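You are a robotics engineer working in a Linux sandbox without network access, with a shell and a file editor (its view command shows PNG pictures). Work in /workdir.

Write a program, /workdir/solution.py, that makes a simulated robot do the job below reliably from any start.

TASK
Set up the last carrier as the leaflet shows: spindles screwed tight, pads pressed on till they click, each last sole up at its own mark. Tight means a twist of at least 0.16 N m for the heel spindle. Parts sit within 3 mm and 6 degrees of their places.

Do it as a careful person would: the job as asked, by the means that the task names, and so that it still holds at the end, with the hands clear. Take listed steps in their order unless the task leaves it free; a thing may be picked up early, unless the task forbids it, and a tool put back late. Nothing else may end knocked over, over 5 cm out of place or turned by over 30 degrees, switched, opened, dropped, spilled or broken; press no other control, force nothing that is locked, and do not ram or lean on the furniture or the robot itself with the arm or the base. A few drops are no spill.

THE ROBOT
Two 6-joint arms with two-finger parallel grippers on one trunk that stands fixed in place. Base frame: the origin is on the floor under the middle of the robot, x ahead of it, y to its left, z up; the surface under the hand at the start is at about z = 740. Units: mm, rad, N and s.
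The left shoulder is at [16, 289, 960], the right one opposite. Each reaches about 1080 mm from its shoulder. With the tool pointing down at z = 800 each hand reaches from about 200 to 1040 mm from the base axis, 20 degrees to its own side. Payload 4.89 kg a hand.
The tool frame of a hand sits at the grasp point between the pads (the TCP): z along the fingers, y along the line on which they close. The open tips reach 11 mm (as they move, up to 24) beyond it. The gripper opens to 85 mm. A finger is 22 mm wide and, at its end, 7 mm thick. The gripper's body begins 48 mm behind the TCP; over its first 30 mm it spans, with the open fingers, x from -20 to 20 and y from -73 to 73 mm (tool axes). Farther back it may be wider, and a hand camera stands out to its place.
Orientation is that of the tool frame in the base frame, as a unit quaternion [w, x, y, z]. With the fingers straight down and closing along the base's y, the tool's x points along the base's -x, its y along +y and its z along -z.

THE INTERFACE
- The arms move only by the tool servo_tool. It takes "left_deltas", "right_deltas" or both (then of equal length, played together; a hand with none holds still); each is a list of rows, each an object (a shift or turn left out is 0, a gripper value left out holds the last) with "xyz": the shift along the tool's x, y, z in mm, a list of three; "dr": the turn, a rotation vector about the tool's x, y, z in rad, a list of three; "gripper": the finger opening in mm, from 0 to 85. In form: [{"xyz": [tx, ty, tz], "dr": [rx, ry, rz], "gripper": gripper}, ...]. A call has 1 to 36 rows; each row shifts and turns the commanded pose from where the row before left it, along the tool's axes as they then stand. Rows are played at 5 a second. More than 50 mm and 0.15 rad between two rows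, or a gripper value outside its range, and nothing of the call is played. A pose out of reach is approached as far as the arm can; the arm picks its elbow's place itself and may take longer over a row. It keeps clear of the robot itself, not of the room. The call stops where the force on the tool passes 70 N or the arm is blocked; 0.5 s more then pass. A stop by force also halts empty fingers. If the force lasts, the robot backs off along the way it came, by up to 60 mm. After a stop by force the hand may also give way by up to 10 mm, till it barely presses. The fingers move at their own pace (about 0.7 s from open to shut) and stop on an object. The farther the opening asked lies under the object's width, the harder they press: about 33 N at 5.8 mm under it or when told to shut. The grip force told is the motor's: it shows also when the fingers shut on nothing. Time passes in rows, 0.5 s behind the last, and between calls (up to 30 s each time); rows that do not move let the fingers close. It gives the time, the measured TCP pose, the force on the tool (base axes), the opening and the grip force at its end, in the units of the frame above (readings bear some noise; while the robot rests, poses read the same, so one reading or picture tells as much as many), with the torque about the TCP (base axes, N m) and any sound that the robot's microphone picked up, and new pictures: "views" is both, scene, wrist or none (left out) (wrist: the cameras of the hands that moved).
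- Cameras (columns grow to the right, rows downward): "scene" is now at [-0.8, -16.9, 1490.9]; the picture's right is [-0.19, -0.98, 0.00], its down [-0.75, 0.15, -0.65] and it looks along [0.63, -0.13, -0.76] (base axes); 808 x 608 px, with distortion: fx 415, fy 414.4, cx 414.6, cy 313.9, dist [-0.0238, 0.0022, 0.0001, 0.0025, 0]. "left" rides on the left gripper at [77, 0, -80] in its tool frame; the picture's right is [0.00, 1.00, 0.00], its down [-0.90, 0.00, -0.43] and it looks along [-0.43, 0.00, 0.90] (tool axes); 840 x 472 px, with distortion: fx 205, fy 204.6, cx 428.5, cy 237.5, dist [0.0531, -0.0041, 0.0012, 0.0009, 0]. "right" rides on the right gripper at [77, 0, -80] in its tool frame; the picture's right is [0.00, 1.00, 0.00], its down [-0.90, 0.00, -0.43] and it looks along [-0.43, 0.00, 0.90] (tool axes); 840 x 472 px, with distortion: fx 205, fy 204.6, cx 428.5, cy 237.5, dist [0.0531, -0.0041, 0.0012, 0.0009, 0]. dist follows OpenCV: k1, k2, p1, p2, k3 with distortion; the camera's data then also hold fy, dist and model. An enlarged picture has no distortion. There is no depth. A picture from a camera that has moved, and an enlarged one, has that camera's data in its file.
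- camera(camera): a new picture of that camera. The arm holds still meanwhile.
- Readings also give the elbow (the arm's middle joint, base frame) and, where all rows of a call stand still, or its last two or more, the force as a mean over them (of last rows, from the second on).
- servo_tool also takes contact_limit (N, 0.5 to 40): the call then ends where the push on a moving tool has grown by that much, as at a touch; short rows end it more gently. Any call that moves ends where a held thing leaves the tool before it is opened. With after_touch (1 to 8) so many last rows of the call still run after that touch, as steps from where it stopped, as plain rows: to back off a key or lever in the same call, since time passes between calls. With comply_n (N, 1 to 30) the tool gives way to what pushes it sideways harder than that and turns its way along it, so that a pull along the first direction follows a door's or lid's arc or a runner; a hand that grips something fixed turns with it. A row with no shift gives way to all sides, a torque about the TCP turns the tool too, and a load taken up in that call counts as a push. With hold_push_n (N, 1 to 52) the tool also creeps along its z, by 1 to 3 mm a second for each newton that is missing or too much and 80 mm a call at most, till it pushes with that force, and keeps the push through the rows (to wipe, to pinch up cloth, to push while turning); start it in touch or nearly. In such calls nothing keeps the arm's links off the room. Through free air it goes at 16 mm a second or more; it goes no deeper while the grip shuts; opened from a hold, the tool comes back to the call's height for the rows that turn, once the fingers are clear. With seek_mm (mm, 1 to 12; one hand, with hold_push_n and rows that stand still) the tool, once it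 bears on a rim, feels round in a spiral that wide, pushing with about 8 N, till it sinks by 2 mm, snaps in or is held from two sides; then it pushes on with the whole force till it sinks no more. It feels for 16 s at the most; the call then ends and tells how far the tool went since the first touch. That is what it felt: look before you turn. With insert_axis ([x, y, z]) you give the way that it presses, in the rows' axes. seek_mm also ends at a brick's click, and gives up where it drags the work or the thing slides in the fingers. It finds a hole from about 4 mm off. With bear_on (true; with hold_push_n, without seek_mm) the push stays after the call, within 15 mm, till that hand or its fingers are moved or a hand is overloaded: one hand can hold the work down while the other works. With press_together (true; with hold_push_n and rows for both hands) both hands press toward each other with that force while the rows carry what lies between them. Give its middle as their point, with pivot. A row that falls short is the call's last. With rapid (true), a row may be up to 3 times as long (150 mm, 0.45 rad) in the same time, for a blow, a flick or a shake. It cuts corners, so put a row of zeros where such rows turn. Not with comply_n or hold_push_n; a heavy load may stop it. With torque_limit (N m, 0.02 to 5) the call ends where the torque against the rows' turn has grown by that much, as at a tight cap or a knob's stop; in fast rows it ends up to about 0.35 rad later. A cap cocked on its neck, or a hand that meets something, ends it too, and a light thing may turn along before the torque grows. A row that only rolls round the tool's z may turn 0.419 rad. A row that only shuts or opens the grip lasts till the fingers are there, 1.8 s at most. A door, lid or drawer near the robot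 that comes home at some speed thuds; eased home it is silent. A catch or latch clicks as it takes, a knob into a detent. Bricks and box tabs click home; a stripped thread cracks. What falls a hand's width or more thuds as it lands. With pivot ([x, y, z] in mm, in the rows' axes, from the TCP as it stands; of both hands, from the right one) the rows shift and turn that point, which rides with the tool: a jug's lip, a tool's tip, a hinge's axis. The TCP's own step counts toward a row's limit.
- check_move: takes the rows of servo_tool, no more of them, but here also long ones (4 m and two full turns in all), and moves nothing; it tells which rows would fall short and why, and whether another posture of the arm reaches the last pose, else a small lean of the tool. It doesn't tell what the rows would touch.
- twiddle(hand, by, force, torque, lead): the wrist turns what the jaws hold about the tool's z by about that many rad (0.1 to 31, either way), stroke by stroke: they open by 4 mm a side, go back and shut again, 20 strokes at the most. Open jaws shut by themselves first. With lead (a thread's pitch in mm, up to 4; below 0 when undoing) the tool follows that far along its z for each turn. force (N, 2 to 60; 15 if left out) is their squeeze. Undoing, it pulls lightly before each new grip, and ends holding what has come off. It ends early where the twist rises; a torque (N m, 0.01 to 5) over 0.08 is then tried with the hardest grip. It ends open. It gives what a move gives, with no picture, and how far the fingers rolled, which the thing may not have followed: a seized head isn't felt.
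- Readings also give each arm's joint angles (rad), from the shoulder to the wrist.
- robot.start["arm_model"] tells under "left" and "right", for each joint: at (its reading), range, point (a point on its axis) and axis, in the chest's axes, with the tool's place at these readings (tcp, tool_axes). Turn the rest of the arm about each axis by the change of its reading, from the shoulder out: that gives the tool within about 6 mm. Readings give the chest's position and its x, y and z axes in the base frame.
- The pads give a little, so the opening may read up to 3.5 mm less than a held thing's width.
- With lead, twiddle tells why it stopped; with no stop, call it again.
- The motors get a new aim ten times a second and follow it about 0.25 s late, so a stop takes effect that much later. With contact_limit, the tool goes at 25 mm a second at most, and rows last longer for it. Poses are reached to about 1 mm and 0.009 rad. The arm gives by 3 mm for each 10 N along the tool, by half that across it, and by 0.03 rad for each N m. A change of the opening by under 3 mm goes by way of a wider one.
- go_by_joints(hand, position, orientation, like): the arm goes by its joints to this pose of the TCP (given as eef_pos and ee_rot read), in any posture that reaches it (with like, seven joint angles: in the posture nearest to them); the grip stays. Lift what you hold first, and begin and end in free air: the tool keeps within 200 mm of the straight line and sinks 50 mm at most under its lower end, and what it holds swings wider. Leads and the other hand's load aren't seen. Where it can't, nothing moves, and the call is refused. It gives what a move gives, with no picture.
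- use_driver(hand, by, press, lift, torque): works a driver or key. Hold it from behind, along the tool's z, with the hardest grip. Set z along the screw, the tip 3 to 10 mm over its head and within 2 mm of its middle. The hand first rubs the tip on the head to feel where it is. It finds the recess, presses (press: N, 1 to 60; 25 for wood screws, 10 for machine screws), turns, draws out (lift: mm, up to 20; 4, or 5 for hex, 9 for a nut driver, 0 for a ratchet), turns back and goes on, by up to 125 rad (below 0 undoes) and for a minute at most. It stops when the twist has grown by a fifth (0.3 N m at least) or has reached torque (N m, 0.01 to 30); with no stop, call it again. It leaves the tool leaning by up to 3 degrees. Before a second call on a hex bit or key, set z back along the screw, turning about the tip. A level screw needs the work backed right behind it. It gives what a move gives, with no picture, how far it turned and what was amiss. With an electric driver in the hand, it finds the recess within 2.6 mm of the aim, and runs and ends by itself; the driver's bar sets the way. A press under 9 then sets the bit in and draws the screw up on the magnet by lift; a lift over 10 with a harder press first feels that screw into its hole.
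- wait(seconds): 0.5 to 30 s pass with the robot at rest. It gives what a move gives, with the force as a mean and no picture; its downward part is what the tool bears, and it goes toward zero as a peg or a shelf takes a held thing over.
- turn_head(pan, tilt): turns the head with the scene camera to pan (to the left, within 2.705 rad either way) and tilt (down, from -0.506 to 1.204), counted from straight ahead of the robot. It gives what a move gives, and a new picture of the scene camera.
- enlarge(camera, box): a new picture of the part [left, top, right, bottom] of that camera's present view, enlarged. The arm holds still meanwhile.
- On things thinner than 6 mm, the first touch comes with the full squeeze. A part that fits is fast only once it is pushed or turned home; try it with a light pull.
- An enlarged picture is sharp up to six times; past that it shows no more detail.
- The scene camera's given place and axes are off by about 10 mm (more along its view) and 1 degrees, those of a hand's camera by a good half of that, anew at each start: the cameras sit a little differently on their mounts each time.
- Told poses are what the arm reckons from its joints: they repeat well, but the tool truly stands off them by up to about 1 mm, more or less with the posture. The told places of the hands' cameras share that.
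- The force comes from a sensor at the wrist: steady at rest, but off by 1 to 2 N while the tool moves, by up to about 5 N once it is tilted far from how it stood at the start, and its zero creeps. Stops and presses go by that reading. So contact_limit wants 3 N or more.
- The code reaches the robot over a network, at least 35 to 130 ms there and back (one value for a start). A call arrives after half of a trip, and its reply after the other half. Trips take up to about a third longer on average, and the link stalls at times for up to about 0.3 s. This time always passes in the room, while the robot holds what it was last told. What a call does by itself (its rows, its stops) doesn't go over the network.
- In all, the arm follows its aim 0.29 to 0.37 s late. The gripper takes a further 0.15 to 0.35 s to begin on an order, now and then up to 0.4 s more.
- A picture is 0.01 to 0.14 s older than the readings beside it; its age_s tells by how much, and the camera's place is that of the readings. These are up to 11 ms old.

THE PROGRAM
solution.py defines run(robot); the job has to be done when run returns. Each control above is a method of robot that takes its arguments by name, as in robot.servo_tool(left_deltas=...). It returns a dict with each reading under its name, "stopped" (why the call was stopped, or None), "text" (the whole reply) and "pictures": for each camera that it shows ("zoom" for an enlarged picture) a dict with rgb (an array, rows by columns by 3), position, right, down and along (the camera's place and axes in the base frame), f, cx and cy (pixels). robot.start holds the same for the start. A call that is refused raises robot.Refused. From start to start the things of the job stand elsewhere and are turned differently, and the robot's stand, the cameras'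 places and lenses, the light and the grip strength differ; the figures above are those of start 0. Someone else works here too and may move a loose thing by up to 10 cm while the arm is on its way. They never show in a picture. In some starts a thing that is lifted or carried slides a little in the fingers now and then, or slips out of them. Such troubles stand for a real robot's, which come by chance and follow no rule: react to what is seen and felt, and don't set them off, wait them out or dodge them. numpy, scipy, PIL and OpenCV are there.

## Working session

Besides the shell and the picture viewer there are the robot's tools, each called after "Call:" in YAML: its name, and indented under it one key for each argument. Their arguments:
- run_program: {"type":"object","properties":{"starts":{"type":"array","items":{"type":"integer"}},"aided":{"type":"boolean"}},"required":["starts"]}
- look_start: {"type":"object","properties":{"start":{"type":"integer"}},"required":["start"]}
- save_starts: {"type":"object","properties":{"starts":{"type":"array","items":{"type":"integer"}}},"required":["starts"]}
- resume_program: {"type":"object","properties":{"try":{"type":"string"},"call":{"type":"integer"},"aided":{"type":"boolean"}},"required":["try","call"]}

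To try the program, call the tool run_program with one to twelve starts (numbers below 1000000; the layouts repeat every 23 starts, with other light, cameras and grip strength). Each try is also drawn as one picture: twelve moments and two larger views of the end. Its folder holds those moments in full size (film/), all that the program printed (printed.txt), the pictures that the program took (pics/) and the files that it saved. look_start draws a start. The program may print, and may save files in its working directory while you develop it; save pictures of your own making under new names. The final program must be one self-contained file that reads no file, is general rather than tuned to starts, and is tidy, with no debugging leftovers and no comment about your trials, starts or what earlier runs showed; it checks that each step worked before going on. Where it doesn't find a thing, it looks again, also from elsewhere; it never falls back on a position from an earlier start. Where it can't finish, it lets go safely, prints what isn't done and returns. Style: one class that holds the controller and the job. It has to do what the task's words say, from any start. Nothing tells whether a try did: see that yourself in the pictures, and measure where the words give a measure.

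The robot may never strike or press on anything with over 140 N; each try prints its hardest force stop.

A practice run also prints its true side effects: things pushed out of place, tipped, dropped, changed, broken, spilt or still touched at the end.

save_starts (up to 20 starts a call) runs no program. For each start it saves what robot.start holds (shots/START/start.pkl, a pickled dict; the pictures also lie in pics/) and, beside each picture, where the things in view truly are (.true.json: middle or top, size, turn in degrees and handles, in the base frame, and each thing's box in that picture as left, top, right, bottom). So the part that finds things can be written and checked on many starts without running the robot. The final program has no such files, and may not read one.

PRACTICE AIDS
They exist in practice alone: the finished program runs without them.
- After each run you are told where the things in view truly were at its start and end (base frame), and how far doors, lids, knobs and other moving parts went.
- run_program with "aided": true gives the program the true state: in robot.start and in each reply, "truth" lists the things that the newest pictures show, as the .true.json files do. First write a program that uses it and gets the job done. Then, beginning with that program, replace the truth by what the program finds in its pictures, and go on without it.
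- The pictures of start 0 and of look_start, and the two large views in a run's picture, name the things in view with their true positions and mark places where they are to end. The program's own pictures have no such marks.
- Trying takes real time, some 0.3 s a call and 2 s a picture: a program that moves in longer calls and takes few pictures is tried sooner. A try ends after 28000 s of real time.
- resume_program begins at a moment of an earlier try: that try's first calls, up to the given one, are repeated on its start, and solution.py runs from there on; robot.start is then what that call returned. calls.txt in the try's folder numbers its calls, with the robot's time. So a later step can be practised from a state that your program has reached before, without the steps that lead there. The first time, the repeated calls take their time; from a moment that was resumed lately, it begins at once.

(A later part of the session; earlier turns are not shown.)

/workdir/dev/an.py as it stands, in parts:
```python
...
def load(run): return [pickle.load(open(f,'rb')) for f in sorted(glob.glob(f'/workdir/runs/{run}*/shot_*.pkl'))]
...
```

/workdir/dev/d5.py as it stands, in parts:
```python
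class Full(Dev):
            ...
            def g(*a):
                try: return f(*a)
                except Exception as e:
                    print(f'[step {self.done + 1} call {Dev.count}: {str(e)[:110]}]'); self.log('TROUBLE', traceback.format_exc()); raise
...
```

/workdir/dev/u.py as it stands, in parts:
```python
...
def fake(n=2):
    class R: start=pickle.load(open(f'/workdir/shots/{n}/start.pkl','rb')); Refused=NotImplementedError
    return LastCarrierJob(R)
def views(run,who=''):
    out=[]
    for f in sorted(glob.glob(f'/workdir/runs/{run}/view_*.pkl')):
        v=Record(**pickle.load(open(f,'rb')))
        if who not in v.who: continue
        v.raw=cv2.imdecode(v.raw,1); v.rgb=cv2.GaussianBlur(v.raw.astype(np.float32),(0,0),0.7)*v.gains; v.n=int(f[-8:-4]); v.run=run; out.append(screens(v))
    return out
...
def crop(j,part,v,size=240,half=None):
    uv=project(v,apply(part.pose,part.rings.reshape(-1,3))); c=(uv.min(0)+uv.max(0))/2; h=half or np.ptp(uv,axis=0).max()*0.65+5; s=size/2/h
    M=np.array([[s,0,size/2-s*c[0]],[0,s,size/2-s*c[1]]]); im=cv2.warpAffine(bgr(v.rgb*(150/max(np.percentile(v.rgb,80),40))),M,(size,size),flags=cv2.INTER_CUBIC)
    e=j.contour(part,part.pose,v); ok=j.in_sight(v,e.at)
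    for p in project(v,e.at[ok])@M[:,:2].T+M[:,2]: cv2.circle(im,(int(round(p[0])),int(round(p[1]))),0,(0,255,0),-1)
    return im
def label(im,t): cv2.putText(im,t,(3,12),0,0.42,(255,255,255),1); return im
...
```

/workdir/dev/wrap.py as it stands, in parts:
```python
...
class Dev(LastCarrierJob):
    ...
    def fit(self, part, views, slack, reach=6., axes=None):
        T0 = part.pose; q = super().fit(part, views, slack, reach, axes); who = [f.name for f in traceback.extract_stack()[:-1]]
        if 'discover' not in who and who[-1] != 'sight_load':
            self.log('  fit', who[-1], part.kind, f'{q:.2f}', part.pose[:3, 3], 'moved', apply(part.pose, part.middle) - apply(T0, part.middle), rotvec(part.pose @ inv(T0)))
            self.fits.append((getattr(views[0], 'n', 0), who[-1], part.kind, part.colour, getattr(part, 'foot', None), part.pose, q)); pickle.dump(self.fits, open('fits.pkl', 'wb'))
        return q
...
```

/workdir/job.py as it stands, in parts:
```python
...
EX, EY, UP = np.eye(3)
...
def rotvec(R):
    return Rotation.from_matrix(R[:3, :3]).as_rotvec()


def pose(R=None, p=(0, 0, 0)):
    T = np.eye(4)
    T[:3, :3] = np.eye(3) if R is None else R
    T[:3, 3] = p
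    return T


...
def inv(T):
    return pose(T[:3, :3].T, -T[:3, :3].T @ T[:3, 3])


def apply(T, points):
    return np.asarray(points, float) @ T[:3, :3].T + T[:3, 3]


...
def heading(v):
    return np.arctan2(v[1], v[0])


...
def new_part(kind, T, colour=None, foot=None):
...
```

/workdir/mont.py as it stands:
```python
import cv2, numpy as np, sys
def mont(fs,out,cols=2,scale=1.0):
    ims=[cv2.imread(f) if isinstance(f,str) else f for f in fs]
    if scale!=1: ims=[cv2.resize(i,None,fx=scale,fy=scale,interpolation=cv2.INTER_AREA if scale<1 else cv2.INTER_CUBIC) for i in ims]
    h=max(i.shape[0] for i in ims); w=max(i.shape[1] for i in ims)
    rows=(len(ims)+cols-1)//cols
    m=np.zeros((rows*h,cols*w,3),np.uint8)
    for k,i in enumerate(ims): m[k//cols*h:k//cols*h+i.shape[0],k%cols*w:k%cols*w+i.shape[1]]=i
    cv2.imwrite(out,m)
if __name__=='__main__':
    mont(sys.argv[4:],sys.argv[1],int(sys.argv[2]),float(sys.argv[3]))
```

```bash
cd /workdir && cat dev/f5.py; cat > dev/t4.py <<'E'
from u import *
for run in sys.argv[1:]:
    fits=pickle.load(open(f'/workdir/runs/{run}/fits.pkl','rb'))
    for f in sorted(glob.glob(f'/workdir/runs/{run}/view_*.pkl')):
        n=int(f[-8:-4])
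        if n<450: continue
        v=Record(**pickle.load(open(f,'rb')))
        if not ('measure_last' in v.who or 'line_up' in v.who): continue
        tool=v.hands[v.camera][0]; op=v.hands[v.camera][1]
        if not 44<op<70: continue
        for t in v.truth:
            if t['name'].endswith('last'):
                c=apply(inv(tool),t['centre'])
                if np.linalg.norm(c)<80 and t['tilt']>120:
                    fs=[g for g in fits if g[0]==n and g[1]=='sight']
                    print(run[4:],n,v.who[-10:],t['name'][:13],'true in tool',c.round(1),'yaw',round((t['yaw']-np.degrees(heading(-tool[:3,0]))+90)%180-90,1),'tilt',t['tilt'],'tooltilt',round(np.degrees(np.arccos(-tool[2,2].clip(-1,1)))),'w',op,[(round(g[6],2)) for g in fs])
E
cd dev && python3 t4.py 021_start4 021_start5 021_start6 021_start10 021_start11 021_start2| sed 's/np.float64//g'
```

```text
from u import *
def canon(v,f=330,size=(420,420),c=(210,330)):
    s=f/v.f; M=np.array([[s,0,c[0]-s*v.centre[0]],[0,s,c[1]-s*v.centre[1]]]); return cv2.warpAffine(v.rgb,M,size)
out=[]
for run,ns in (('021_start4',[659]),('021_start5',[632,954]),('021_start6',None),('021_start2',None),('021_start11',None)):
    V=views(run); L=[i for i,v in enumerate(V) if v.who=='set_last/line_up' and V[i-1].who=='pass_last/measure_last']
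    if ns: L=[i for i in L if V[i].n in ns]
    else: L={'021_start6':L[:2],'021_start2':L[:2],'021_start11':L[-1:]}[run]
    for i in L:
        a,b=V[i-2],V[i]; assert a.camera==b.camera
        A,B=canon(a),canon(b); col='blue' if tint(B[200:260,180:240],'blue').mean()>0.3 else 'yellow'
        im=np.dstack([tint(A,col),tint(B,col),tint(B,col)])*160+B.mean(2,keepdims=True)*0.4
        out.append(label(bgr(im),f'{run} {b.n}'))
while len(out)%4: out.append(out[0]*0)
cv2.imwrite('/tmp/a.png',np.vstack([np.hstack(out[i:i+4]) for i in range(0,len(out),4)]))
start4 598 asure_last right-foot ye true in tool [22.4 14.3 15.6] yaw 20.5 tilt 177 tooltilt 90 w 58.1 [(0.87)]
start4 606 asure_last right-foot ye true in tool [-21.8  -0.1  28.9] yaw 0.2 tilt 177 tooltilt 8 w 64.1 [(0.79)]
start4 612 st/line_up right-foot ye true in tool [-22.7  -0.1  28.2] yaw 0.8 tilt 179 tooltilt 9 w 64.1 [(0.75), (0.74)]
start4 645 asure_last right-foot bl true in tool [22.4 14.6 14.7] yaw 20.6 tilt 177 tooltilt 90 w 58.3 [(0.86)]
start4 653 asure_last right-foot bl true in tool [-22.3   0.2  29.2] yaw -0.7 tilt 177 tooltilt 8 w 65.5 [(0.86)]
start4 659 st/line_up right-foot bl true in tool [-24.6   0.3  31.2] yaw 1.7 tilt 178 tooltilt 9 w 64.8 [(0.4), (0.56)]
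start4 662 st/line_up right-foot bl true in tool [-24.4   1.4  31.4] yaw 1.8 tilt 178 tooltilt 11 w 64.8 [(0.58), (0.59)]
start4 748 st/line_up right-foot bl true in tool [-19.2   1.7  33.8] yaw 1.9 tilt 167 tooltilt 11 w 64.3 [(0.14), (0.42)]
start4 1130 asure_last right-foot bl true in tool [18.2 16.1 10.5] yaw 17.2 tilt 170 tooltilt 90 w 60.0 [(0.86)]
start4 1138 asure_last right-foot bl true in tool [-22.6  -0.1  28.5] yaw -0.9 tilt 171 tooltilt 13 w 65.5 [(0.83)]
start4 1144 st/line_up right-foot bl true in tool [-23.4  -0.1  28.4] yaw -0.4 tilt 179 tooltilt 9 w 65.5 [(0.74), (0.79)]
start4 1191 asure_last left-foot yel true in tool [ 23.5 -14.1  15.3] yaw -20.6 tilt 177 tooltilt 90 w 58.1 [(0.91)]
start4 1199 asure_last left-foot yel true in tool [-23.2   1.2  29.6] yaw -0.2 tilt 178 tooltilt 8 w 64.1 [(0.87)]
start4 1205 st/line_up left-foot yel true in tool [-22.7   0.7  29.4] yaw -0.2 tilt 179 tooltilt 8 w 64.1 [(0.65), (0.66)]
start4 1253 asure_last left-foot blu true in tool [ 22.9 -14.6  14.4] yaw -21.2 tilt 177 tooltilt 90 w 58.1 [(0.78)]
start4 1261 asure_last left-foot blu true in tool [-25.1   0.8  29. ] yaw 0.3 tilt 177 tooltilt 8 w 64.8 [(0.76)]
start4 1267 st/line_up left-foot blu true in tool [-25.2   1.2  28.7] yaw -0.5 tilt 180 tooltilt 8 w 64.8 [(0.53), (0.63)]
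start5 510 asure_last right-foot ye true in tool [-23.3 -14.7  14.6] yaw 21.4 tilt 178 tooltilt 90 w 58.0 [(0.79)]
start5 518 asure_last right-foot ye true in tool [-23.7  -0.5  29.9] yaw 0.2 tilt 177 tooltilt 7 w 63.6 [(0.7), (0.72)]
start5 524 st/line_up right-foot ye true in tool [-23.3  -1.2  29.9] yaw 0.5 tilt 180 tooltilt 8 w 63.6 [(0.65), (0.75)]
start5 557 asure_last right-foot bl true in tool [21.  14.8 13.5] yaw 21.0 tilt 177 tooltilt 90 w 58.4 [(0.81)]
start5 565 asure_last right-foot bl true in tool [-22.7  -0.7  28.6] yaw 0.3 tilt 177 tooltilt 8 w 65.2 [(0.85)]
start5 571 st/line_up right-foot bl true in tool [-23.3  -0.8  28.4] yaw 0.5 tilt 179 tooltilt 9 w 65.2 [(0.49), (0.61)]
start5 618 asure_last left-foot yel true in tool [ 21.6 -15.2  13.3] yaw -21.0 tilt 178 tooltilt 90 w 58.4 [(0.85)]
start5 626 asure_last left-foot yel true in tool [-23.5   1.1  31.4] yaw -0.4 tilt 178 tooltilt 8 w 63.6 [(0.86)]
start5 632 st/line_up left-foot yel true in tool [-28.6   0.4  34.4] yaw 0.0 tilt 178 tooltilt 9 w 61.2 [(0.32), (0.41)]
start5 720 st/line_up left-foot yel true in tool [-27.3  -0.7  42.3] yaw -1.1 tilt 165 tooltilt 9 w 60.8 [(0.11), (0.46)]
start5 863 asure_last left-foot yel true in tool [22.  15.6 10.8] yaw 20.7 tilt 171 tooltilt 90 w 58.4 [(0.89)]
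start5 871 asure_last left-foot yel true in tool [-30.7   0.1  30.4] yaw -1.6 tilt 171 tooltilt 13 w 61.2 [(0.83)]
start5 877 st/line_up left-foot yel true in tool [-31.3   0.1  29.9] yaw 0.2 tilt 178 tooltilt 9 w 61.2 [(0.61), (0.7)]
start5 940 asure_last left-foot blu true in tool [ 21.9 -14.5  13.1] yaw -20.9 tilt 177 tooltilt 90 w 58.4 [(0.77)]
start5 948 asure_last left-foot blu true in tool [-24.7   1.4  29.7] yaw 0.4 tilt 178 tooltilt 7 w 64.8 [(0.71), (0.72)]
start5 954 st/line_up left-foot blu true in tool [-25.2   0.9  29.8] yaw -0.4 tilt 180 tooltilt 8 w 64.8 [(0.41), (0.59)]
start5 957 st/line_up left-foot blu true in tool [-24.8   1.5  29.9] yaw 0.1 tilt 176 tooltilt 13 w 64.8 [(0.65), (0.6)]
start6 604 asure_last right-foot ye true in tool [-20.7 -14.5  18.6] yaw 31.9 tilt 173 tooltilt 90 w 58.4 [(0.71), (0.72)]
start6 612 asure_last right-foot ye true in tool [-24.6  -0.3  29.8] yaw -1.5 tilt 173 tooltilt 8 w 63.2 [(0.7), (0.71)]
start6 618 st/line_up right-foot ye true in tool [-27.3   1.2  33.4] yaw 2.0 tilt 177 tooltilt 7 w 62.0 [(0.35), (0.5)]
start6 675 asure_last right-foot bl true in tool [20.9 14.6 13.8] yaw 20.8 tilt 176 tooltilt 90 w 58.8 [(0.82)]
start6 683 asure_last right-foot bl true in tool [-24.3  -0.8  28. ] yaw 0.1 tilt 177 tooltilt 9 w 65.2 [(0.85)]
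start6 689 st/line_up right-foot bl true in tool [-23.3  -0.6  28.8] yaw 0.2 tilt 179 tooltilt 8 w 65.2 [(0.63), (0.73)]
start6 736 asure_last left-foot yel true in tool [ 20.1 -14.5  14.4] yaw -21.4 tilt 177 tooltilt 90 w 58.8 [(0.89)]
start6 744 asure_last left-foot yel true in tool [-23.9   1.1  29. ] yaw -0.2 tilt 178 tooltilt 7 w 63.6 [(0.87)]
start6 750 st/line_up left-foot yel true in tool [-23.7   1.3  29.3] yaw 0.0 tilt 179 tooltilt 8 w 63.6 [(0.68), (0.72)]
start6 808 asure_last left-foot blu true in tool [ 19.8 -14.3  13.6] yaw -20.9 tilt 177 tooltilt 90 w 58.8 [(0.87)]
start6 816 asure_last left-foot blu true in tool [-24.3   1.2  28.4] yaw 0.7 tilt 177 tooltilt 7 w 65.2 [(0.75)]
start6 822 st/line_up left-foot blu true in tool [-23.6   0.5  28.4] yaw 0.8 tilt 180 tooltilt 8 w 65.2 [(0.55), (0.58)]
start10 526 asure_last right-foot ye true in tool [22.9 14.3 13.5] yaw 21.0 tilt 177 tooltilt 90 w 58.3 [(0.88)]
start10 534 asure_last right-foot ye true in tool [-22.2  -1.4  29.5] yaw 0.3 tilt 177 tooltilt 8 w 64.0 [(0.87)]
start10 540 st/line_up right-foot ye true in tool [-22.3  -1.6  29.6] yaw 0.9 tilt 179 tooltilt 9 w 64.0 [(0.67), (0.7)]
start10 575 asure_last right-foot bl true in tool [21.3 14.4 13.4] yaw 20.8 tilt 176 tooltilt 90 w 58.3 [(0.8)]
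start10 583 asure_last right-foot bl true in tool [-23.1  -1.2  28.9] yaw 0.2 tilt 176 tooltilt 8 w 65.1 [(0.87)]
start10 589 st/line_up right-foot bl true in tool [-23.   -1.   29.3] yaw 0.4 tilt 180 tooltilt 9 w 65.1 [(0.62), (0.66)]
start10 639 asure_last left-foot yel true in tool [ 23.5 -14.9   5.9] yaw -8.6 tilt 177 tooltilt 90 w 58.1 [(0.75)]
start10 647 asure_last left-foot yel true in tool [-47.2   0.8  32.2] yaw 0.7 tilt 178 tooltilt 7 w 59.1 [(0.85)]
start10 693 asure_last left-foot yel true in tool [19.9 15.   7.7] yaw 6.7 tilt 176 tooltilt 90 w 58.9 [(0.83)]
start10 701 asure_last left-foot yel true in tool [-45.9   0.3  32.5] yaw 0.0 tilt 176 tooltilt 11 w 59.7 [(0.87)]
start10 707 st/line_up left-foot yel true in tool [-45.2   0.6  33. ] yaw -0.2 tilt 178 tooltilt 9 w 59.7 [(0.67), (0.69)]
start11 549 asure_last right-foot ye true in tool [-23.3 -14.6  15.2] yaw 20.8 tilt 177 tooltilt 90 w 58.0 [(0.76)]
start11 557 asure_last right-foot ye true in tool [-22.   -1.4  31. ] yaw -0.5 tilt 177 tooltilt 7 w 64.0 [(0.73)]
start11 563 st/line_up right-foot ye true in tool [-22.3  -1.1  31. ] yaw -0.3 tilt 179 tooltilt 8 w 64.0 [(0.86)]
start11 595 asure_last right-foot bl true in tool [22.2 15.1 14.4] yaw 21.9 tilt 177 tooltilt 90 w 58.4 [(0.87)]
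start11 603 asure_last right-foot bl true in tool [-22.5  -0.9  30.4] yaw 0.7 tilt 177 tooltilt 8 w 65.6 [(0.92)]
start11 609 st/line_up right-foot bl true in tool [-22.5  -0.7  30.1] yaw 0.4 tilt 179 tooltilt 9 w 65.6 [(0.9)]
start11 656 asure_last left-foot yel true in tool [ 21.4 -14.8  14.3] yaw -20.5 tilt 178 tooltilt 89 w 58.4 [(0.87)]
start11 664 asure_last left-foot yel true in tool [-24.2   1.5  29.3] yaw 0.5 tilt 178 tooltilt 8 w 63.2 [(0.93)]
start11 670 st/line_up left-foot yel true in tool [-24.1   1.3  30.1] yaw 0.2 tilt 180 tooltilt 8 w 63.2 [(0.89)]
start11 717 asure_last left-foot blu true in tool [ 21.2 -15.2  14.1] yaw -20.8 tilt 177 tooltilt 90 w 58.4 [(0.78)]
start11 725 asure_last left-foot blu true in tool [-25.1   1.2  29.7] yaw 0.9 tilt 177 tooltilt 7 w 64.8 [(0.88)]
start11 731 st/line_up left-foot blu true in tool [-25.1   1.3  30.2] yaw 0.3 tilt 180 tooltilt 7 w 64.8 [(0.8)]
start2 531 asure_last right-foot ye true in tool [23.7 14.5 18.1] yaw 27.6 tilt 174 tooltilt 90 w 57.6 [(0.83)]
start2 539 asure_last right-foot ye true in tool [-21.1  -1.5  27.3] yaw -0.1 tilt 174 tooltilt 8 w 64.4 [(0.8)]
start2 545 st/line_up right-foot ye true in tool [-20.9  -1.4  27.3] yaw 0.6 tilt 178 tooltilt 10 w 64.4 [(0.93)]
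start2 583 asure_last right-foot bl true in tool [22.1 14.9 13.7] yaw 21.1 tilt 177 tooltilt 90 w 58.3 [(0.82)]
start2 591 asure_last right-foot bl true in tool [-22.8  -1.4  27.9] yaw -0.4 tilt 177 tooltilt 7 w 65.5 [(0.89)]
start2 597 st/line_up right-foot bl true in tool [-22.9  -1.2  27.8] yaw 0.0 tilt 179 tooltilt 8 w 65.5 [(0.74), (0.82)]
start2 657 asure_last left-foot yel true in tool [ 24.7 -14.4   9.8] yaw -14.7 tilt 176 tooltilt 90 w 57.6 [(0.89)]
start2 665 asure_last left-foot yel true in tool [-29.6   1.   29. ] yaw -0.7 tilt 176 tooltilt 9 w 61.2 [(0.91)]
start2 671 st/line_up left-foot yel true in tool [-29.8   0.7  28.6] yaw -1.1 tilt 180 tooltilt 9 w 61.2 [(0.87)]
start2 726 asure_last left-foot blu true in tool [ 20.6 -14.5  14.5] yaw -21.2 tilt 177 tooltilt 90 w 58.7 [(0.75)]
start2 734 asure_last left-foot blu true in tool [-23.2   1.5  29.3] yaw -0.0 tilt 177 tooltilt 8 w 65.5 [(0.78)]
start2 740 st/line_up left-foot blu true in tool [-23.9   1.2  29.3] yaw -0.3 tilt 179 tooltilt 7 w 65.5 [(0.73), (0.75)]
```

```bash
cd /workdir && cat > dev/t5.py <<'E'
from u import *
j=fake()
def own(part,v,tool,in_hand,slack,reach):
    axes=pose(tool[:3,:3],apply(tool,12*UP)); part.pose=tool@in_hand
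    q=j.fit(part,[v],slack,reach,axes); return q,inv(tool)@part.pose
for run in sys.argv[1:]:
    fits=pickle.load(open(f'/workdir/runs/{run}/fits.pkl','rb'))
    V=views(run); L=[i for i,v in enumerate(V) if v.who=='set_last/line_up' and V[i-1].who=='pass_last/measure_last']
    for i in L:
        a,b=V[i-2],V[i]; h=a.camera
        f=[g for g in fits if g[0]==a.n and g[1]=='sight'][-1]
        ta,tb=(inv(v.frame)@v.hands[h][0] for v in (a,b))
        part=new_part('last',f[5],f[3],f[4]); H=inv(ta)@f[5]
        tr=[]
        for v in (a,b):
            tr.append(min((apply(inv(v.hands[h][0]),t['centre']) for t in v.truth if t['name'].endswith('last')),key=np.linalg.norm))
        s=f'{run[9:]:>2} {b.n} true {(tr[1]-tr[0]).round(1)} dw {b.hands[h][1]-a.hands[h][1]:.1f}'
        for slack in ([3,2,3,0.03,0.05,0.03],):
            qa,A=own(part,a,ta,H,slack,6); qb,B=own(part,b,tb,A,slack,8)
            D=B@inv(A); N=D@H
            s+=f' | q {qa:.2f} {qb:.2f} bias {(A-H)[:3,3].round(1)} d {(N-H)[:3,3].round(1)} r {rotvec(D).round(2)} thimble {(apply(N,part.thimble)-apply(H,part.thimble)).round(1)}'
        print(s)
E
cd dev && python3 t5.py $(ls ../runs | grep ^021) | sed 's/np.float64//g; s/  */ /g'
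```

```text
 1 604 true [ 0.2 0.6 -0. ] dw 0.0 | q 0.83 0.79 bias [ 1.1 -0.2 0.6] d [-1. 0.1 -0.1] r [ 0. -0. 0.] thimble [-1.1 0. 0.1]
 1 653 true [-0.4 0.3 0.2] dw 0.0 | q 0.80 0.84 bias [ 1.3 -0.1 1.4] d [-0.9 -0.1 -0.1] r [ 0.01 0. -0.01] thimble [-0.7 -1.1 -0.4]
 1 716 true [1.7 1.2 0.8] dw 0.0 | q 0.88 0.72 bias [ 0.5 -0.2 0.3] d [-0.1 0.5 0.4] r [-0. 0. -0.] thimble [-0. 0.4 0.3]
 1 792 true [0.7 0.2 0.6] dw 0.0 | q 0.69 0.65 bias [-0.2 0.7 0.6] d [ 0.1 0.1 -0.3] r [-0.01 -0. 0.01] thimble [-0. 1.1 -0.1]
10 540 true [-0.1 -0.2 0.1] dw 0.0 | q 0.77 0.70 bias [-0.2 -0. -0.8] d [ 0. -1. -0.3] r [ 0. -0. 0.] thimble [-0. -1.2 -0.1]
10 589 true [0.1 0.2 0.4] dw 0.0 | q 0.72 0.66 bias [-0.2 0.1 -0.5] d [ 0.2 -0.2 0.1] r [ 0. -0. -0.] thimble [ 0.2 -0.6 0.1]
10 707 true [0.7 0.3 0.5] dw 0.0 | q 0.74 0.64 bias [-0.6 0.1 -2.1] d [ 0.4 -0.2 0.2] r [-0.01 0. -0. ] thimble [ 0.5 -0. -0. ]
11 563 true [-0.3 0.3 0. ] dw 0.0 | q 0.99 0.90 bias [ 0.2 -0.6 -0.5] d [0.4 0.1 0.1] r [ 0.01 -0. -0. ] thimble [ 0.4 -0.2 0.2]
11 609 true [ 0. 0.2 -0.3] dw 0.0 | q 0.95 0.91 bias [ 0.2 -0.2 -0.4] d [ 0.5 -0.5 -0.1] r [ 0. -0. 0.] thimble [ 0.4 -0.4 0.1]
11 670 true [ 0.1 -0.2 0.7] dw 0.0 | q 0.93 0.91 bias [ 0.1 0.1 -0.7] d [-0.4 -0.1 0.1] r [-0. -0. -0.] thimble [-0.4 -0.1 0.2]
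11 731 true [0. 0.1 0.5] dw 0.0 | q 0.83 0.84 bias [-0.3 -0.2 -0.2] d [-0.3 0.2 -0.1] r [-0. -0. -0.] thimble [-0.4 0.1 0.2]
 2 545 true [ 0.2 0.2 -0. ] dw 0.0 | q 0.85 0.95 bias [ 0.4 -0.7 -1.1] d [ 0.1 -0.8 0.2] r [0.01 0. 0.01] thimble [ 0.2 -0.8 0.1]
 2 597 true [-0.2 0.1 -0.1] dw 0.0 | q 0.95 0.80 bias [ 0.4 -0.2 -0.6] d [ 1. -0.8 -0.2] r [ 0.01 0. -0. ] thimble [ 1.1 -1.3 -0.4]
 2 671 true [-0.2 -0.3 -0.4] dw 0.0 | q 0.85 0.90 bias [-0.3 -0.3 -0.8] d [ 0.1 -0.5 0.6] r [-0.01 0. -0.01] thimble [ 0.3 -0.9 0.2]
 2 740 true [-0.7 -0.4 -0.1] dw 0.0 | q 0.78 0.73 bias [-0.9 0.4 -0.1] d [ 0.7 0.3 -0.7] r [-0.01 -0.01 -0. ] thimble [ 0.5 0.4 -0.3]
 4 612 true [-0.9 -0. -0.7] dw 0.0 | q 0.81 0.77 bias [ 1.1 0.7 -0.1] d [-0.3 -0.4 0.1] r [ 0.01 -0. -0.01] thimble [-0.3 -1.2 0.2]
 4 659 true [-2.3 0.1 2. ] dw -0.7 | q 0.84 0.84 bias [ 0.1 0.2 -0.7] d [-2.3 0.4 2.2] r [-0.04 0. -0.04] thimble [-2.2 -1.2 2. ]
 4 1144 true [-0.8 -0. -0.1] dw 0.0 | q 0.79 0.83 bias [1. 0.1 0.7] d [0.2 0.3 0.6] r [-0. 0. -0.01] thimble [ 0.3 -0.2 0.5]
 4 1205 true [ 0.5 -0.6 -0.2] dw 0.0 | q 0.85 0.76 bias [ 0.3 -0.4 1.1] d [-0.7 -0. -0.3] r [ 0.01 0. -0. ] thimble [-0.6 -0.5 -0.5]
 4 1267 true [-0.1 0.4 -0.2] dw 0.0 | q 0.66 0.60 bias [-0.1 -0.4 1.3] d [-0.3 -0.4 0.7] r [ 0.02 0.01 -0.01] thimble [ 0.1 -1.9 -0.1]
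 5 524 true [ 0.3 -0.7 -0.1] dw 0.0 | q 0.81 0.80 bias [ 1.5 -0.5 1. ] d [ 1.3 -0.1 1.6] r [ 0.01 0.02 -0.01] thimble [ 2.2 -1.2 -0.1]
 5 571 true [-0.7 -0.1 -0.2] dw 0.0 | q 0.75 0.62 bias [ 0. -0.7 -2.1] d [ 3.4 -0.5 3.9] r [ 0.02 0.06 -0.01] thimble [ 5.6 -2.2 -1.2]
 5 632 true [-5.1 -0.7 3.1] dw -2.4 | q 0.80 0.80 bias [0.5 0.9 0.9] d [-6. 0. 2.4] r [-0.01 0.02 -0.01] thimble [-5.3 -0.4 1.2]
 5 877 true [-0.6 -0. -0.4] dw 0.0 | q 0.70 0.79 bias [2.5 1.1 2.6] d [ 1.7 -1. 0.5] r [ 0.02 0.02 -0. ] thimble [ 2.5 -1.7 -1.1]
 5 954 true [-0.5 -0.5 0.2] dw 0.0 | q 0.53 0.69 bias [1.5 0.6 3.1] d [-0.9 -0.5 0.4] r [ 0. 0.01 -0.01] thimble [-0.6 -1.1 -0.2]
 6 618 true [-2.8 1.5 3.7] dw -1.2 | q 0.80 0.94 bias [ 1.5 -0.4 1.3] d [-2.1 0.3 3.4] r [-0.01 0.02 -0.04] thimble [-1.4 -2.5 2. ]
 6 689 true [0.9 0.2 0.8] dw 0.0 | q 0.80 0.76 bias [ 1.3 -0.8 0.7] d [1.7 1.6 1.9] r [-0. 0.03 -0.01] thimble [ 2.9 1.1 -0.7]
 6 750 true [0.1 0.1 0.3] dw 0.0 | q 0.78 0.78 bias [1.7 0. 2.1] d [ 0.7 -0. 0.2] r [ 0. 0.02 -0. ] thimble [ 1.4 -0.3 -1.2]
 6 822 true [ 0.7 -0.7 -0. ] dw 0.0 | q 0.61 0.61 bias [ 0.6 -0.5 1. ] d [ 1.8 -0.9 2.1] r [-0.01 0.04 0. ] thimble [ 3.2 -0.4 -0.9]
 8 543 true [-0.7 -0.6 -0.5] dw 0.0 | q 0.98 0.92 bias [ 1. 0.3 -1.6] d [-0.6 -0.2 -0. ] r [ 0.01 0. -0. ] thimble [-0.5 -0.6 -0.3]
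 8 589 true [-0.4 0.4 0.3] dw 0.0 | q 0.95 0.82 bias [ 0.5 -0.2 -1.2] d [-0.8 -0.4 0.6] r [0.01 0.01 0. ] thimble [-0.5 -0.7 0.1]
 8 640 true [ 1. 0.4 -1.1] dw 0.0 | q 0.71 0.71 bias [-0.3 0. -1.1] d [2.5 2.2 4.7] r [-0.01 0.08 -0.01] thimble [ 5.5 1.8 -1.8]
 8 706 true [ 0.5 -0.8 -0.1] dw 0.0 | q 0.75 0.70 bias [ 0.2 0.5 -0.5] d [-0.3 -0.9 -0. ] r [-0. -0. -0.] thimble [-0.4 -1.2 0.2]
 9 565 true [-0. 0.4 -0.1] dw 0.0 | q 0.86 0.91 bias [ 0.7 -0.2 0.6] d [-0.7 0.7 0.4] r [0. 0. 0.] thimble [-0.6 0.8 0.2]
 9 612 true [ 0.4 -0.5 -0.2] dw 0.0 | q 0.92 0.80 bias [0.4 0. 0.9] d [-0.6 0.8 0.3] r [-0. 0. 0.] thimble [-0.5 0.9 0.2]
 9 673 true [ 0.3 -0. 0. ] dw 0.0 | q 0.88 0.81 bias [ 0. -0.4 0.4] d [ 0.2 -0.2 -0.3] r [ 0. 0. -0.] thimble [ 0.4 -0.4 -0.7]
 9 734 true [-0.3 0.6 -0.2] dw 0.0 | q 0.73 0.72 bias [ 0.3 -0.3 0.8] d [ 0.3 -0.4 0.1] r [-0. -0. -0.] thimble [ 0.3 -0.5 0.2]
```

```bash
cd /workdir && for s in 6 4; do echo == $s; n=$(grep -n "SAVED 12 " runs/021_start$s/log.txt | sed 's/.*call //'); m=$(grep -n "SAVED 13 " runs/021_start$s/log.txt | sed 's/.*call //'); ./lg 021_start$s $n $m '!park/' | cut -c1-170 | head -50; done; grep -h "seen_at tag" runs/021_*/log.txt | cut -c1-120
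```

```text
== 6
514 look right confirm/view_of
 fit seen_at pad 0.96 [155.66 77.52 63] moved [-0.21 -0.22 0] [0 0 0]
SAVED 12 at call 514
516 travel/move r 13 [0.5 -182.7 120.2] F [-0.8 -0.7 0.3] w 22.0 0.1
517 look right approach/view_of
 fit settle tag 0.91 [0.67 -182.92 2] moved [-0.05 -0.4 0] [0 0 0]
518 approach/move r 5 [0.3 -182.6 84.2] F [-0.7 -0.6 0.4] w 22.0 0.0
519 pick/feel r 10 {7} [0.1 -182.6 36.1] F [-0.5 -0.5 0] w 22.0 0.0
520 pick/move r 3 [0.6 -183.8 35.9] F [-0.4 -0.6 0.4] w 22.0 0.0
521 take/fingers r 2 [0.6 -182.6 35.9] F [-0.4 1.3 0.3] w 4.0 21.0
522 rise/move r 7 [0.6 -183.4 73.1] F [-0.1 -0.7 -0.6] w 4.0 20.8
524 travel/move r 5 [-20 -95.0 102.1] F [-0.8 -0.7 0.2] w 4.0 20.3
525 look right set_tag/line_up
526 line_up/move r 3 [0.1 -95.2 102.4] F [-0.6 -0.3 -0.3] w 4.0 20.3
527 line_up/feel r 7 {6} [-0.5 -95.4 77.3] F [-0.1 -0.2 1.6] w 4.0 20.7 TOUCH7 
528 rise/move r 3 [-0.5 -95.4 106.9] F [-0.3 -0.5 -0.1] w 4.0 20.8
530 travel/move r 3 [-20.1 -95.5 116.6] F [-0.1 -0.7 0] w 4.0 20.0
531 look right set_tag/line_up
532 line_up/move r 3 [0.0 -94.9 116.4] F [-0.5 -0.5 0.1] w 4.0 20.9
533 line_up/feel r 7 {6} [-0.5 -95.4 83.9] F [-0.1 -1.1 0.4] w 4.0 20.3
534 set_tag/feel r 6 {4} [0.5 -94.9 77.3] F [-0.8 -0.1 0.9] w 4.0 20.3 TOUCH6 
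535 insert/move r 6 [-0.7 -100.3 81.7] F [-0.5 -0.3 0] w 4.0 20.0
536 insert/feel r 10 {6} [0.3 -99.6 77.3] F [-1.1 -0.4 1.7] w 4.0 20.4 TOUCH6 
537 insert/seek r 3 {'hold_push_n': 10, 'seek_mm': 6} [-2.4 -92.5 71.0] F [-0.6 -1.2 7.8] w 4.8 20.6 the right tool went since the first touch: [6.7, -3.2, -6.2]
538 let_go/fingers r 2 [-2.0 -94.4 71.3] F [-0.4 -1.9 -0.1] w 22.0 0.0
539 rise/move r 5 [0.3 -92.8 131.6] F [-0.2 -0.4 -0.2] w 22.0 0.1
541 travel/move r 14 [-0.8 -98.8 146.1] F [-0.5 -0.8 -0.2] w 22.0 0.0
542 look right confirm/view_of
 fit seen_at tag 0.45 [0.51 -98.64 16] moved [0.51 1.06 0] [0 0 0]
TROUBLE Traceback (most recent call last):
543 free_hands/fingers r 2 [-0.8 -98.8 146.1] F [-0.5 -0.7 -0.3] w 38.0 0.1
544 take_stock/free_hands r 16 {15} [-0.3 -99.6 226.3] F [-0.2 -0.6 0.1] w 38.0 0.0
546 travel/move r 6 [-0.1 -34.1 337.8] F [-0.2 -1 0.3] w 85.2 0.1
547 look right follow_plate/view_from_above
 fit follow_plate plate 0.96 [0.42 -0.4 0] moved [0.42 -0.4 0] [0 0 0]
549 travel/move r 18 [-44.6 -73.6 212.2] F [-0.5 -0.7 0.5] w 85.2 0.1
550 look right take_stock/view_from_above
 fit seen_at tag 0.89 [-0.12 -99.31 16] moved [-0.12 0.39 0] [0 0 0]
552 travel/move r 6 [-1.5 -92.5 131.2] F [-0.5 -0.9 0] w 60.4 0.1
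553 rise/move r 3 [-1.7 -92.5 136.1] F [-0.8 -0.8 -0.5] w 60.4 0.1
555 travel/move r 14 [-0.6 -99.4 146.5] F [-0.8 -0.7 -0.6] w 60.4 0.0
556 look right confirm/view_of
 fit seen_at tag 0.28 [0.36 -99.82 16] moved [0.36 -0.12 0] [0 0 0]
TROUBLE Traceback (most recent call last):
557 free_hands/fingers r 2 [-0.6 -99.4 146.5] F [-0.9 -0.9 -0.6] w 76.4 0.0
558 take_stock/free_hands r 16 {15} [-0.4 -100.0 226.0] F [-0.1 -0.9 -0.4] w 76.4 0.1
560 travel/move r 6 [0.2 -33.5 338.5] F [0.3 -1 -0.1] w 85.2 0.2
561 look right follow_plate/view_from_above
 fit follow_plate plate 0.97 [0.37 -0.75 0] moved [0.37 -0.75 0] [0 0 0]
563 travel/move r 10 [-44.7 -125.1 212.2] F [-0.4 -0.8 0.1] w 85.2 0.1
== 4
528 look right confirm/view_of
 fit seen_at pad 0.96 [155.47 78.98 63] moved [-0.34 0.19 0] [0 0 0]
SAVED 12 at call 528
530 travel/move r 17 [-0.8 -182.2 119.4] F [-1.1 -0.7 0] w 21.6 0.0
531 look right approach/view_of
 fit settle tag 0.95 [1.5 -182.9 2] moved [2.05 -0.61 0] [0 0 0.01]
532 approach/move r 5 [1.6 -182.2 83.9] F [-0.7 -0.1 1] w 21.6 0.0
533 pick/feel r 10 {7} [1.8 -183.3 35.7] F [-0.6 -0.4 1.3] w 21.6 0.1
534 pick/move r 3 [1.8 -183.5 35.8] F [-0.6 -0.7 1.1] w 21.6 0.0
535 take/fingers r 2 [1.8 -183.5 35.8] F [-0.5 -0.8 0.5] w 4.1 38.5
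536 rise/move r 7 [1.5 -183.3 73.1] F [-0.4 -0.8 0.4] w 4.1 38.8
538 travel/move r 5 [-19.7 -94.9 101.7] F [-0.3 -0.3 0.4] w 4.1 38.8
539 look right set_tag/line_up
540 line_up/move r 3 [-0.4 -95.5 101.8] F [-0.6 -0.7 0.2] w 4.1 38.8
541 line_up/feel r 7 {6} [0.3 -95.2 69.4] F [-1.8 -1.2 1] w 4.1 38.4
542 set_tag/feel r 6 {4} [0.4 -95.4 62.0] F [-1.6 -0.4 1.2] w 4.1 38.6 TOUCH6 
543 insert/move r 6 [0.3 -99.3 67.1] F [-0.4 -0.1 0.3] w 4.1 39.1
544 insert/feel r 11 {6} [0.6 -99.4 61.7] F [-1.1 -0.4 0.7] w 4.1 38.7 TOUCH6 
545 insert/seek r 3 {'hold_push_n': 10, 'seek_mm': 6} [2.5 -99.1 49.8] F [-0.5 -1.6 7.2] w 4.1 38.5 the right tool went since the first touch: [-1.2, -1.7, -11.9] stopped
546 let_go/fingers r 2 [2.5 -99.1 49.7] F [-0.8 -0.6 1.2] w 22.1 0.0
547 rise/move r 5 [2.8 -99.1 114.9] F [-0.4 -0.7 0.9] w 22.1 0.0
549 travel/move r 14 [0.6 -100.0 145.6] F [-0.8 -1.5 0] w 22.1 0.0
550 look right confirm/view_of
 fit seen_at tag 0.38 [1.33 -100.2 16] moved [1.33 -0.5 0] [0 0 0]
TROUBLE Traceback (most recent call last):
551 free_hands/fingers r 2 [0.6 -100.0 145.6] F [-0.9 -1.4 0.1] w 37.9 0.0
552 take_stock/free_hands r 16 {15} [0.5 -100.4 225.9] F [-0.4 -0.4 0.5] w 37.9 0.1
554 travel/move r 6 [0.6 -31.8 338.0] F [-0.8 -0.7 0.3] w 84.7 0.0
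555 look right follow_plate/view_from_above
 fit follow_plate plate 0.94 [0.55 -0.43 0] moved [0.55 -0.43 0] [0 0 0]
557 travel/move r 18 [-42.2 -74.6 213.2] F [-0.5 -0.9 1.2] w 84.7 0.0
558 look right take_stock/view_from_above
 fit seen_at tag 0.89 [0.58 -98.62 16] moved [0.58 1.08 0] [0 0 0]
560 travel/move r 6 [2.8 -99.6 109.7] F [-0.8 -0.7 0.2] w 60.0 0.0
561 rise/move r 3 [2.8 -99.6 114.2] F [-0.6 -0.2 0] w 60.0 0.0
563 travel/move r 14 [-0.6 -99.9 146.6] F [-0.6 -0.5 0] w 60.0 0.0
564 look right confirm/view_of
 fit seen_at tag 0.38 [1.34 -100.02 16] moved [1.34 -0.32 0] [0 0 0]
TROUBLE Traceback (most recent call last):
565 free_hands/fingers r 2 [-0.6 -99.9 146.6] F [0 -0.4 0.1] w 76.1 0.0
566 take_stock/free_hands r 16 {15} [-0.5 -100.0 226.3] F [-1.6 -0.7 0.8] w 76.1 0.0
568 travel/move r 6 [1.0 -31.5 338.2] F [-1 -0.9 1] w 84.7 0.0
569 look right follow_plate/view_from_above
 fit follow_plate plate 0.94 [0.34 -0.41 0] moved [0.34 -0.41 0] [0 0 0]
571 travel/move r 10 [-41.5 -124.6 213.4] F [-0.8 -0.9 0.3] w 84.7 0.0
572 look right take_stock/view_from_above
 fit seen_at tag 1.00 [0.95 -98.85 16] moved [0.95 0.85 0] [0 0 0]
574 travel/move r 6 [1.6 -99.3 109.7] F [-1.1 -0.7 0.1] w 60.0 0.1
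575 rise/move r 3 [1.9 -99.3 114.8] F [-0.4 -0.6 0.2] w 60.0 0.0
577 travel/move r 14 [0.2 -99.4 146.0] F [-1.5 -0.4 0.1] w 60.0 0.0
 1202.2   fit seen_at tag 0.58 [   0.11 -100.6    16.  ] moved [ 0.11 -0.91  0.  ] [ 0. -0. -0.]
 1014.7   fit seen_at tag 0.94 [ -0.35 -99.82  16.  ] moved [-0.35 -0.12 -0.  ] [ 0. -0.  0.]
 1020.9   fit seen_at tag 0.96 [  0.6  -98.55  16.  ] moved [ 0.6   1.15 -0.  ] [0. 0. 0.]
 1024.1   fit seen_at tag 0.84 [   0.5 -100.1   16. ] moved [ 0.5 -0.4 -0. ] [0. 0. 0.]
 1088.9   fit seen_at tag 0.38 [   1.33 -100.2    16.  ] moved [ 1.33 -0.5   0.  ] [0. 0. 0.]
 1101.2   fit seen_at tag 0.89 [  0.58 -98.62  16.  ] moved [0.58 1.08 0.  ] [-0.  0. -0.]
 1108.3   fit seen_at tag 0.38 [   1.34 -100.02   16.  ] moved [ 1.34 -0.32  0.  ] [0. 0. 0.]
 1119.0   fit seen_at tag 1.00 [  0.95 -98.85  16.  ] moved [ 0.95  0.85 -0.  ] [-0.  0. -0.]
 1125.9   fit seen_at tag 0.90 [  0.7  -99.01  16.  ] moved [ 0.7   0.69 -0.  ] [-0.  0. -0.]
 1005.9   fit seen_at tag 0.72 [  1.62 -98.91  16.  ] moved [ 1.62  0.79 -0.  ] [0. 0. 0.]
 1099.6   fit seen_at tag 0.45 [  0.51 -98.64  16.  ] moved [ 0.51  1.06 -0.  ] [-0.  0.  0.]
 1112.9   fit seen_at tag 0.89 [ -0.12 -99.31  16.  ] moved [-0.12  0.39  0.  ] [-0. -0.  0.]
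 1120.5   fit seen_at tag 0.28 [  0.36 -99.82  16.  ] moved [ 0.36 -0.12 -0.  ] [-0.  0.  0.]
 1132.3   fit seen_at tag 0.90 [ -0.15 -99.49  16.  ] moved [-0.15  0.22  0.  ] [-0. -0.  0.]
 1140.0   fit seen_at tag 0.41 [  0.38 -98.45  16.  ] moved [ 0.38  1.25 -0.  ] [0. 0. 0.]
 1151.4   fit seen_at tag 0.64 [  0.95 -99.52  16.  ] moved [0.95 0.18 0.  ] [0. 0. 0.]
 1160.7   fit seen_at tag 0.62 [  0.42 -98.15  16.  ] moved [ 0.42  1.55 -0.  ] [ 0. -0. -0.]
  998.1   fit seen_at tag 0.90 [  0.22 -99.96  16.  ] moved [ 0.22 -0.27 -0.  ] [ 0. -0. -0.]
 1083.4   fit seen_at tag 0.92 [ -0.49 -98.54  16.  ] moved [-0.49  1.16 -0.  ] [-0.  0.  0.]
```

```bash
cd /workdir/dev && python3 - <<'E'
from u import *
j=fake(); out=[]
for run,ns in (('021_start6',[525,531,542,550]),('021_start4',[539,550,558,572])):
    fits=pickle.load(open(f'/workdir/runs/{run}/fits.pkl','rb'))
    for v in views(run):
        if v.n in ns:
            p=new_part('tag',pose(p=[0,-99.7,16]))
            if 'line_up' in v.who:
                t=inv(v.frame)@v.hands[v.camera][0]; p.pose=pose(p=t[:3,3]-[0,0,34])
            out.append(label(crop(j,p,v,330),f'{run} {v.n} {v.who[-12:]}'))
            print(v.n,[(apply(inv(v.frame),t['centre']).round(1),t['tilt'],t['yaw']) for t in v.truth if t['name']=='lot tag'])
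cv2.imwrite('/tmp/a.png',np.vstack([np.hstack(out[i:i+4]) for i in range(0,len(out),4)]))
E
```

```text
525 [(array([-21.3, -94.9,  64. ]), 1, -135.0)]
531 [(array([-21.3, -94.9,  78. ]), 0, -135.0)]
542 [(array([ -2.3, -98.5,  32. ]), 20, -134.0)]
550 [(array([ -2.3, -98.5,  32. ]), 20, -134.0)]
539 [(array([-20.9, -95.5,  79.5]), 0, -135.0)]
550 [(array([   2.4, -100.5,   27.5]), 0, -135.0)]
558 [(array([   2.4, -100.5,   27.5]), 0, -135.0)]
572 [(array([   2.4, -100.5,   27.5]), 0, -135.0)]
```

View /tmp/a.png

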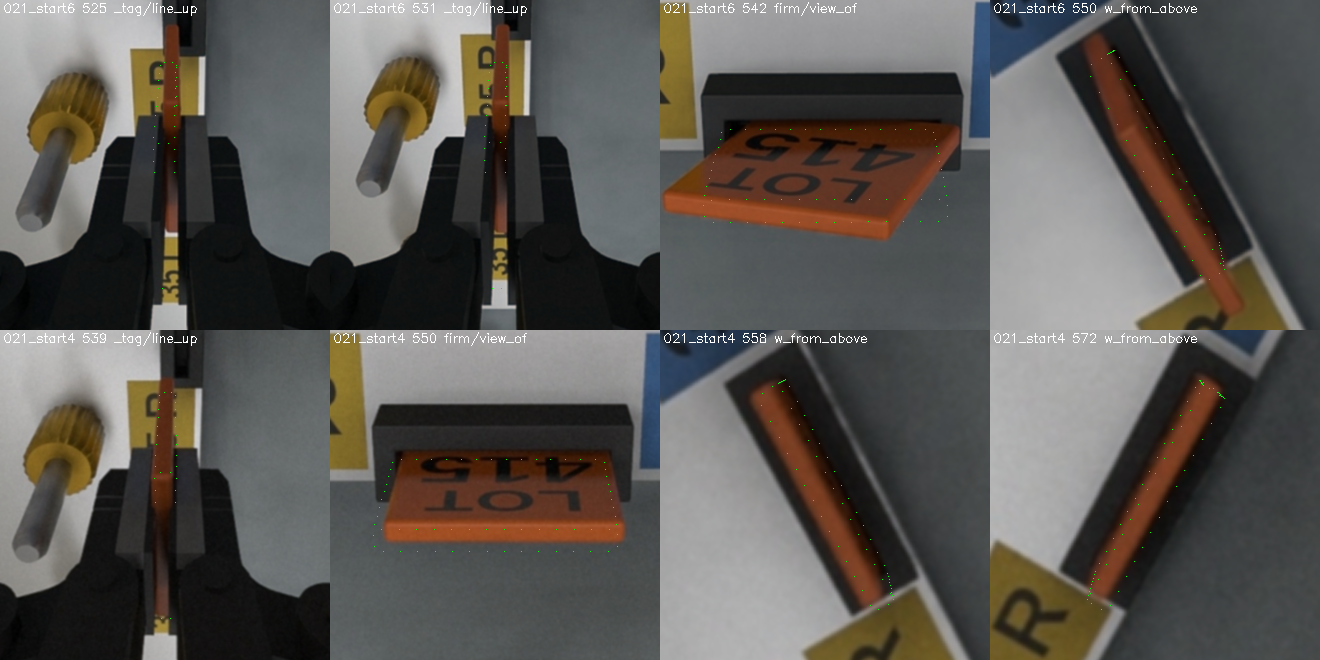

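```bash
cd /workdir && for r in $(ls runs | grep -E '^0(19|20|21)'); do n=$(grep "SAVED 12 " runs/$r/log.txt | sed 's/.*call //'); m=$(grep "SAVED 13 " runs/$r/log.txt | sed 's/.*call //'); [ -n "$m" ] && echo $r $(./lg $r $n $m 'insert/(feel|seek)|settle tag' | sed -E 's/ F .*//; s/^[0-9]+ insert\///; s/ [lr] [0-9]+ \{.*\}//; s/fit settle tag//; s/ moved.*//' | head -7); done; grep -h "SEARCH" -A0 runs/02*/log.txt runs/019*/log.txt | wc -l
cat > dev/t5.py <<'E'
from u import *
j=fake()
def own(part,v,tool,in_hand,slack,reach):
    axes=pose(tool[:3,:3],apply(tool,12*UP)); part.pose=tool@in_hand
    q=j.fit(part,[v],slack,reach,axes); return q,inv(tool)@part.pose
for run in sys.argv[1:]:
    fits=pickle.load(open(f'/workdir/runs/{run}/fits.pkl','rb'))
    V=views(run); L=[i for i,v in enumerate(V) if v.who=='set_last/line_up' and V[i-1].who=='pass_last/measure_last']
    for i in L:
        a,b=V[i-2],V[i]; h=a.camera
        f=[g for g in fits if g[0]==a.n and g[1]=='sight'][-1]
        ta,tb=(inv(v.frame)@v.hands[h][0] for v in (a,b))
        part=new_part('last',f[5],f[3],f[4]); H=inv(ta)@f[5]
        s=f'{run[9:]:>2} {b.n} dw {b.hands[h][1]-a.hands[h][1]:.1f}'
        for slack in ([3,2,3,0.002,0.002,0.002],):
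            qa,A=own(part,a,ta,H,slack,6); qb,B=own(part,b,tb,H,slack,6)
            s+=f' q {qa:.2f} {qb:.2f} d {np.linalg.norm((B-A)[:3,3]):.1f}'
        print(s,end=' | ')
    print()
E
cd dev && python3 t5.py $(ls ../runs | grep ^021) | sed 's/np.float64//g; s/  */ /g'
```

```text
019_start0 0.93 [0.83 -182.56 2] feel [-0.4 -99.8 61.9] seek [-8.0 -101.9 61.3] feel [-0.8 -101.1 61.4] feel [0.1 -100.5 61.4] feel [-0.4 -99.9 61.3] feel [0.8 -97.9 62.1]
019_start1 0.94 [1.2 -182.52 2] feel [-0.5 -99.3 62.0] seek [2.4 -100.1 50.0]
019_start7 0.99 [0.32 -182.34 2] feel [-6.6 -99.4 48.3]
021_start1 0.95 [0.81 -182.63 2] feel [0.9 -100.0 62.2] seek [0.8 -97.1 50.0]
021_start10 0.93 [1.39 -182.66 2] feel [-0.8 -99.0 61.6] seek [0.8 -101.2 49.5]
021_start11 0.90 [1.21 -182.67 2] feel [-1.0 -99.8 61.5] seek [3.2 -100.2 50.1]
021_start2 0.95 [0.56 -182.72 2] feel [0.8 -99.1 61.8] seek [3.7 -99.7 49.9]
021_start4 0.95 [1.5 -182.9 2] feel [0.6 -99.4 61.7] seek [2.5 -99.1 49.8]
021_start5 0.89 [1.43 -182.67 2] feel [-0.6 -99.7 61.7] seek [2.4 -100.6 49.9]
021_start6 0.91 [0.67 -182.92 2] feel [0.3 -99.6 77.3] seek [-2.4 -92.5 71.0]
021_start8 0.89 [0.9 -182.63 2] feel [-0.4 -99 62.2] seek [1.5 -99.8 50.2]
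021_start9 0.94 [0.31 -182.48 2] feel [0.6 -100.2 61.6] seek [0.5 -97.3 49.5]
137
 1 604 dw 0.0 q 0.72 0.70 d 0.9 | 1 653 dw 0.0 q 0.80 0.71 d 1.2 | 1 716 dw 0.0 q 0.86 0.77 d 1.4 | 1 792 dw 0.0 q 0.63 0.58 d 1.1 | 
10 540 dw 0.0 q 0.76 0.68 d 0.7 | 10 589 dw 0.0 q 0.72 0.63 d 0.4 | 10 707 dw 0.0 q 0.73 0.67 d 0.9 | 
11 563 dw 0.0 q 0.99 0.89 d 0.6 | 11 609 dw 0.0 q 0.94 0.90 d 0.7 | 11 670 dw 0.0 q 0.93 0.91 d 0.5 | 11 731 dw 0.0 q 0.80 0.82 d 0.3 | 
 2 545 dw 0.0 q 0.88 0.93 d 0.3 | 2 597 dw 0.0 q 0.93 0.81 d 1.1 | 2 671 dw 0.0 q 0.87 0.86 d 1.3 | 2 740 dw 0.0 q 0.74 0.70 d 0.7 | 

 4 612 dw 0.0 q 0.80 0.71 d 0.7 | 4 659 dw -0.7 q 0.84 0.46 d 3.2 | 4 1144 dw 0.0 q 0.77 0.76 d 1.0 | 4 1205 dw 0.0 q 0.84 0.68 d 0.9 | 4 1267 dw 0.0 q 0.60 0.55 d 0.4 | 
 5 524 dw 0.0 q 0.78 0.68 d 0.8 | 5 571 dw 0.0 q 0.74 0.56 d 0.8 | 5 632 dw -2.4 q 0.79 0.67 d 6.6 | 5 877 dw 0.0 q 0.69 0.70 d 0.9 | 5 954 dw 0.0 q 0.45 0.48 d 1.4 | 
 6 618 dw -1.2 q 0.77 0.55 d 5.2 | 6 689 dw 0.0 q 0.78 0.62 d 1.5 | 6 750 dw 0.0 q 0.72 0.67 d 0.3 | 6 822 dw 0.0 q 0.61 0.55 d 1.4 | 
 8 543 dw 0.0 q 0.93 0.90 d 0.5 | 8 589 dw 0.0 q 0.95 0.82 d 1.0 | 8 640 dw 0.0 q 0.73 0.65 d 1.8 | 8 706 dw 0.0 q 0.67 0.68 d 1.1 | 
 9 565 dw 0.0 q 0.77 0.79 d 1.5 | 9 612 dw 0.0 q 0.81 0.74 d 0.8 | 9 673 dw 0.0 q 0.82 0.75 d 0.5 | 9 734 dw 0.0 q 0.62 0.62 d 2.7 | grep: runs/020_start2/log.txt: No such file or directory
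grep: runs/020_start2/log.txt: No such file or directory
```

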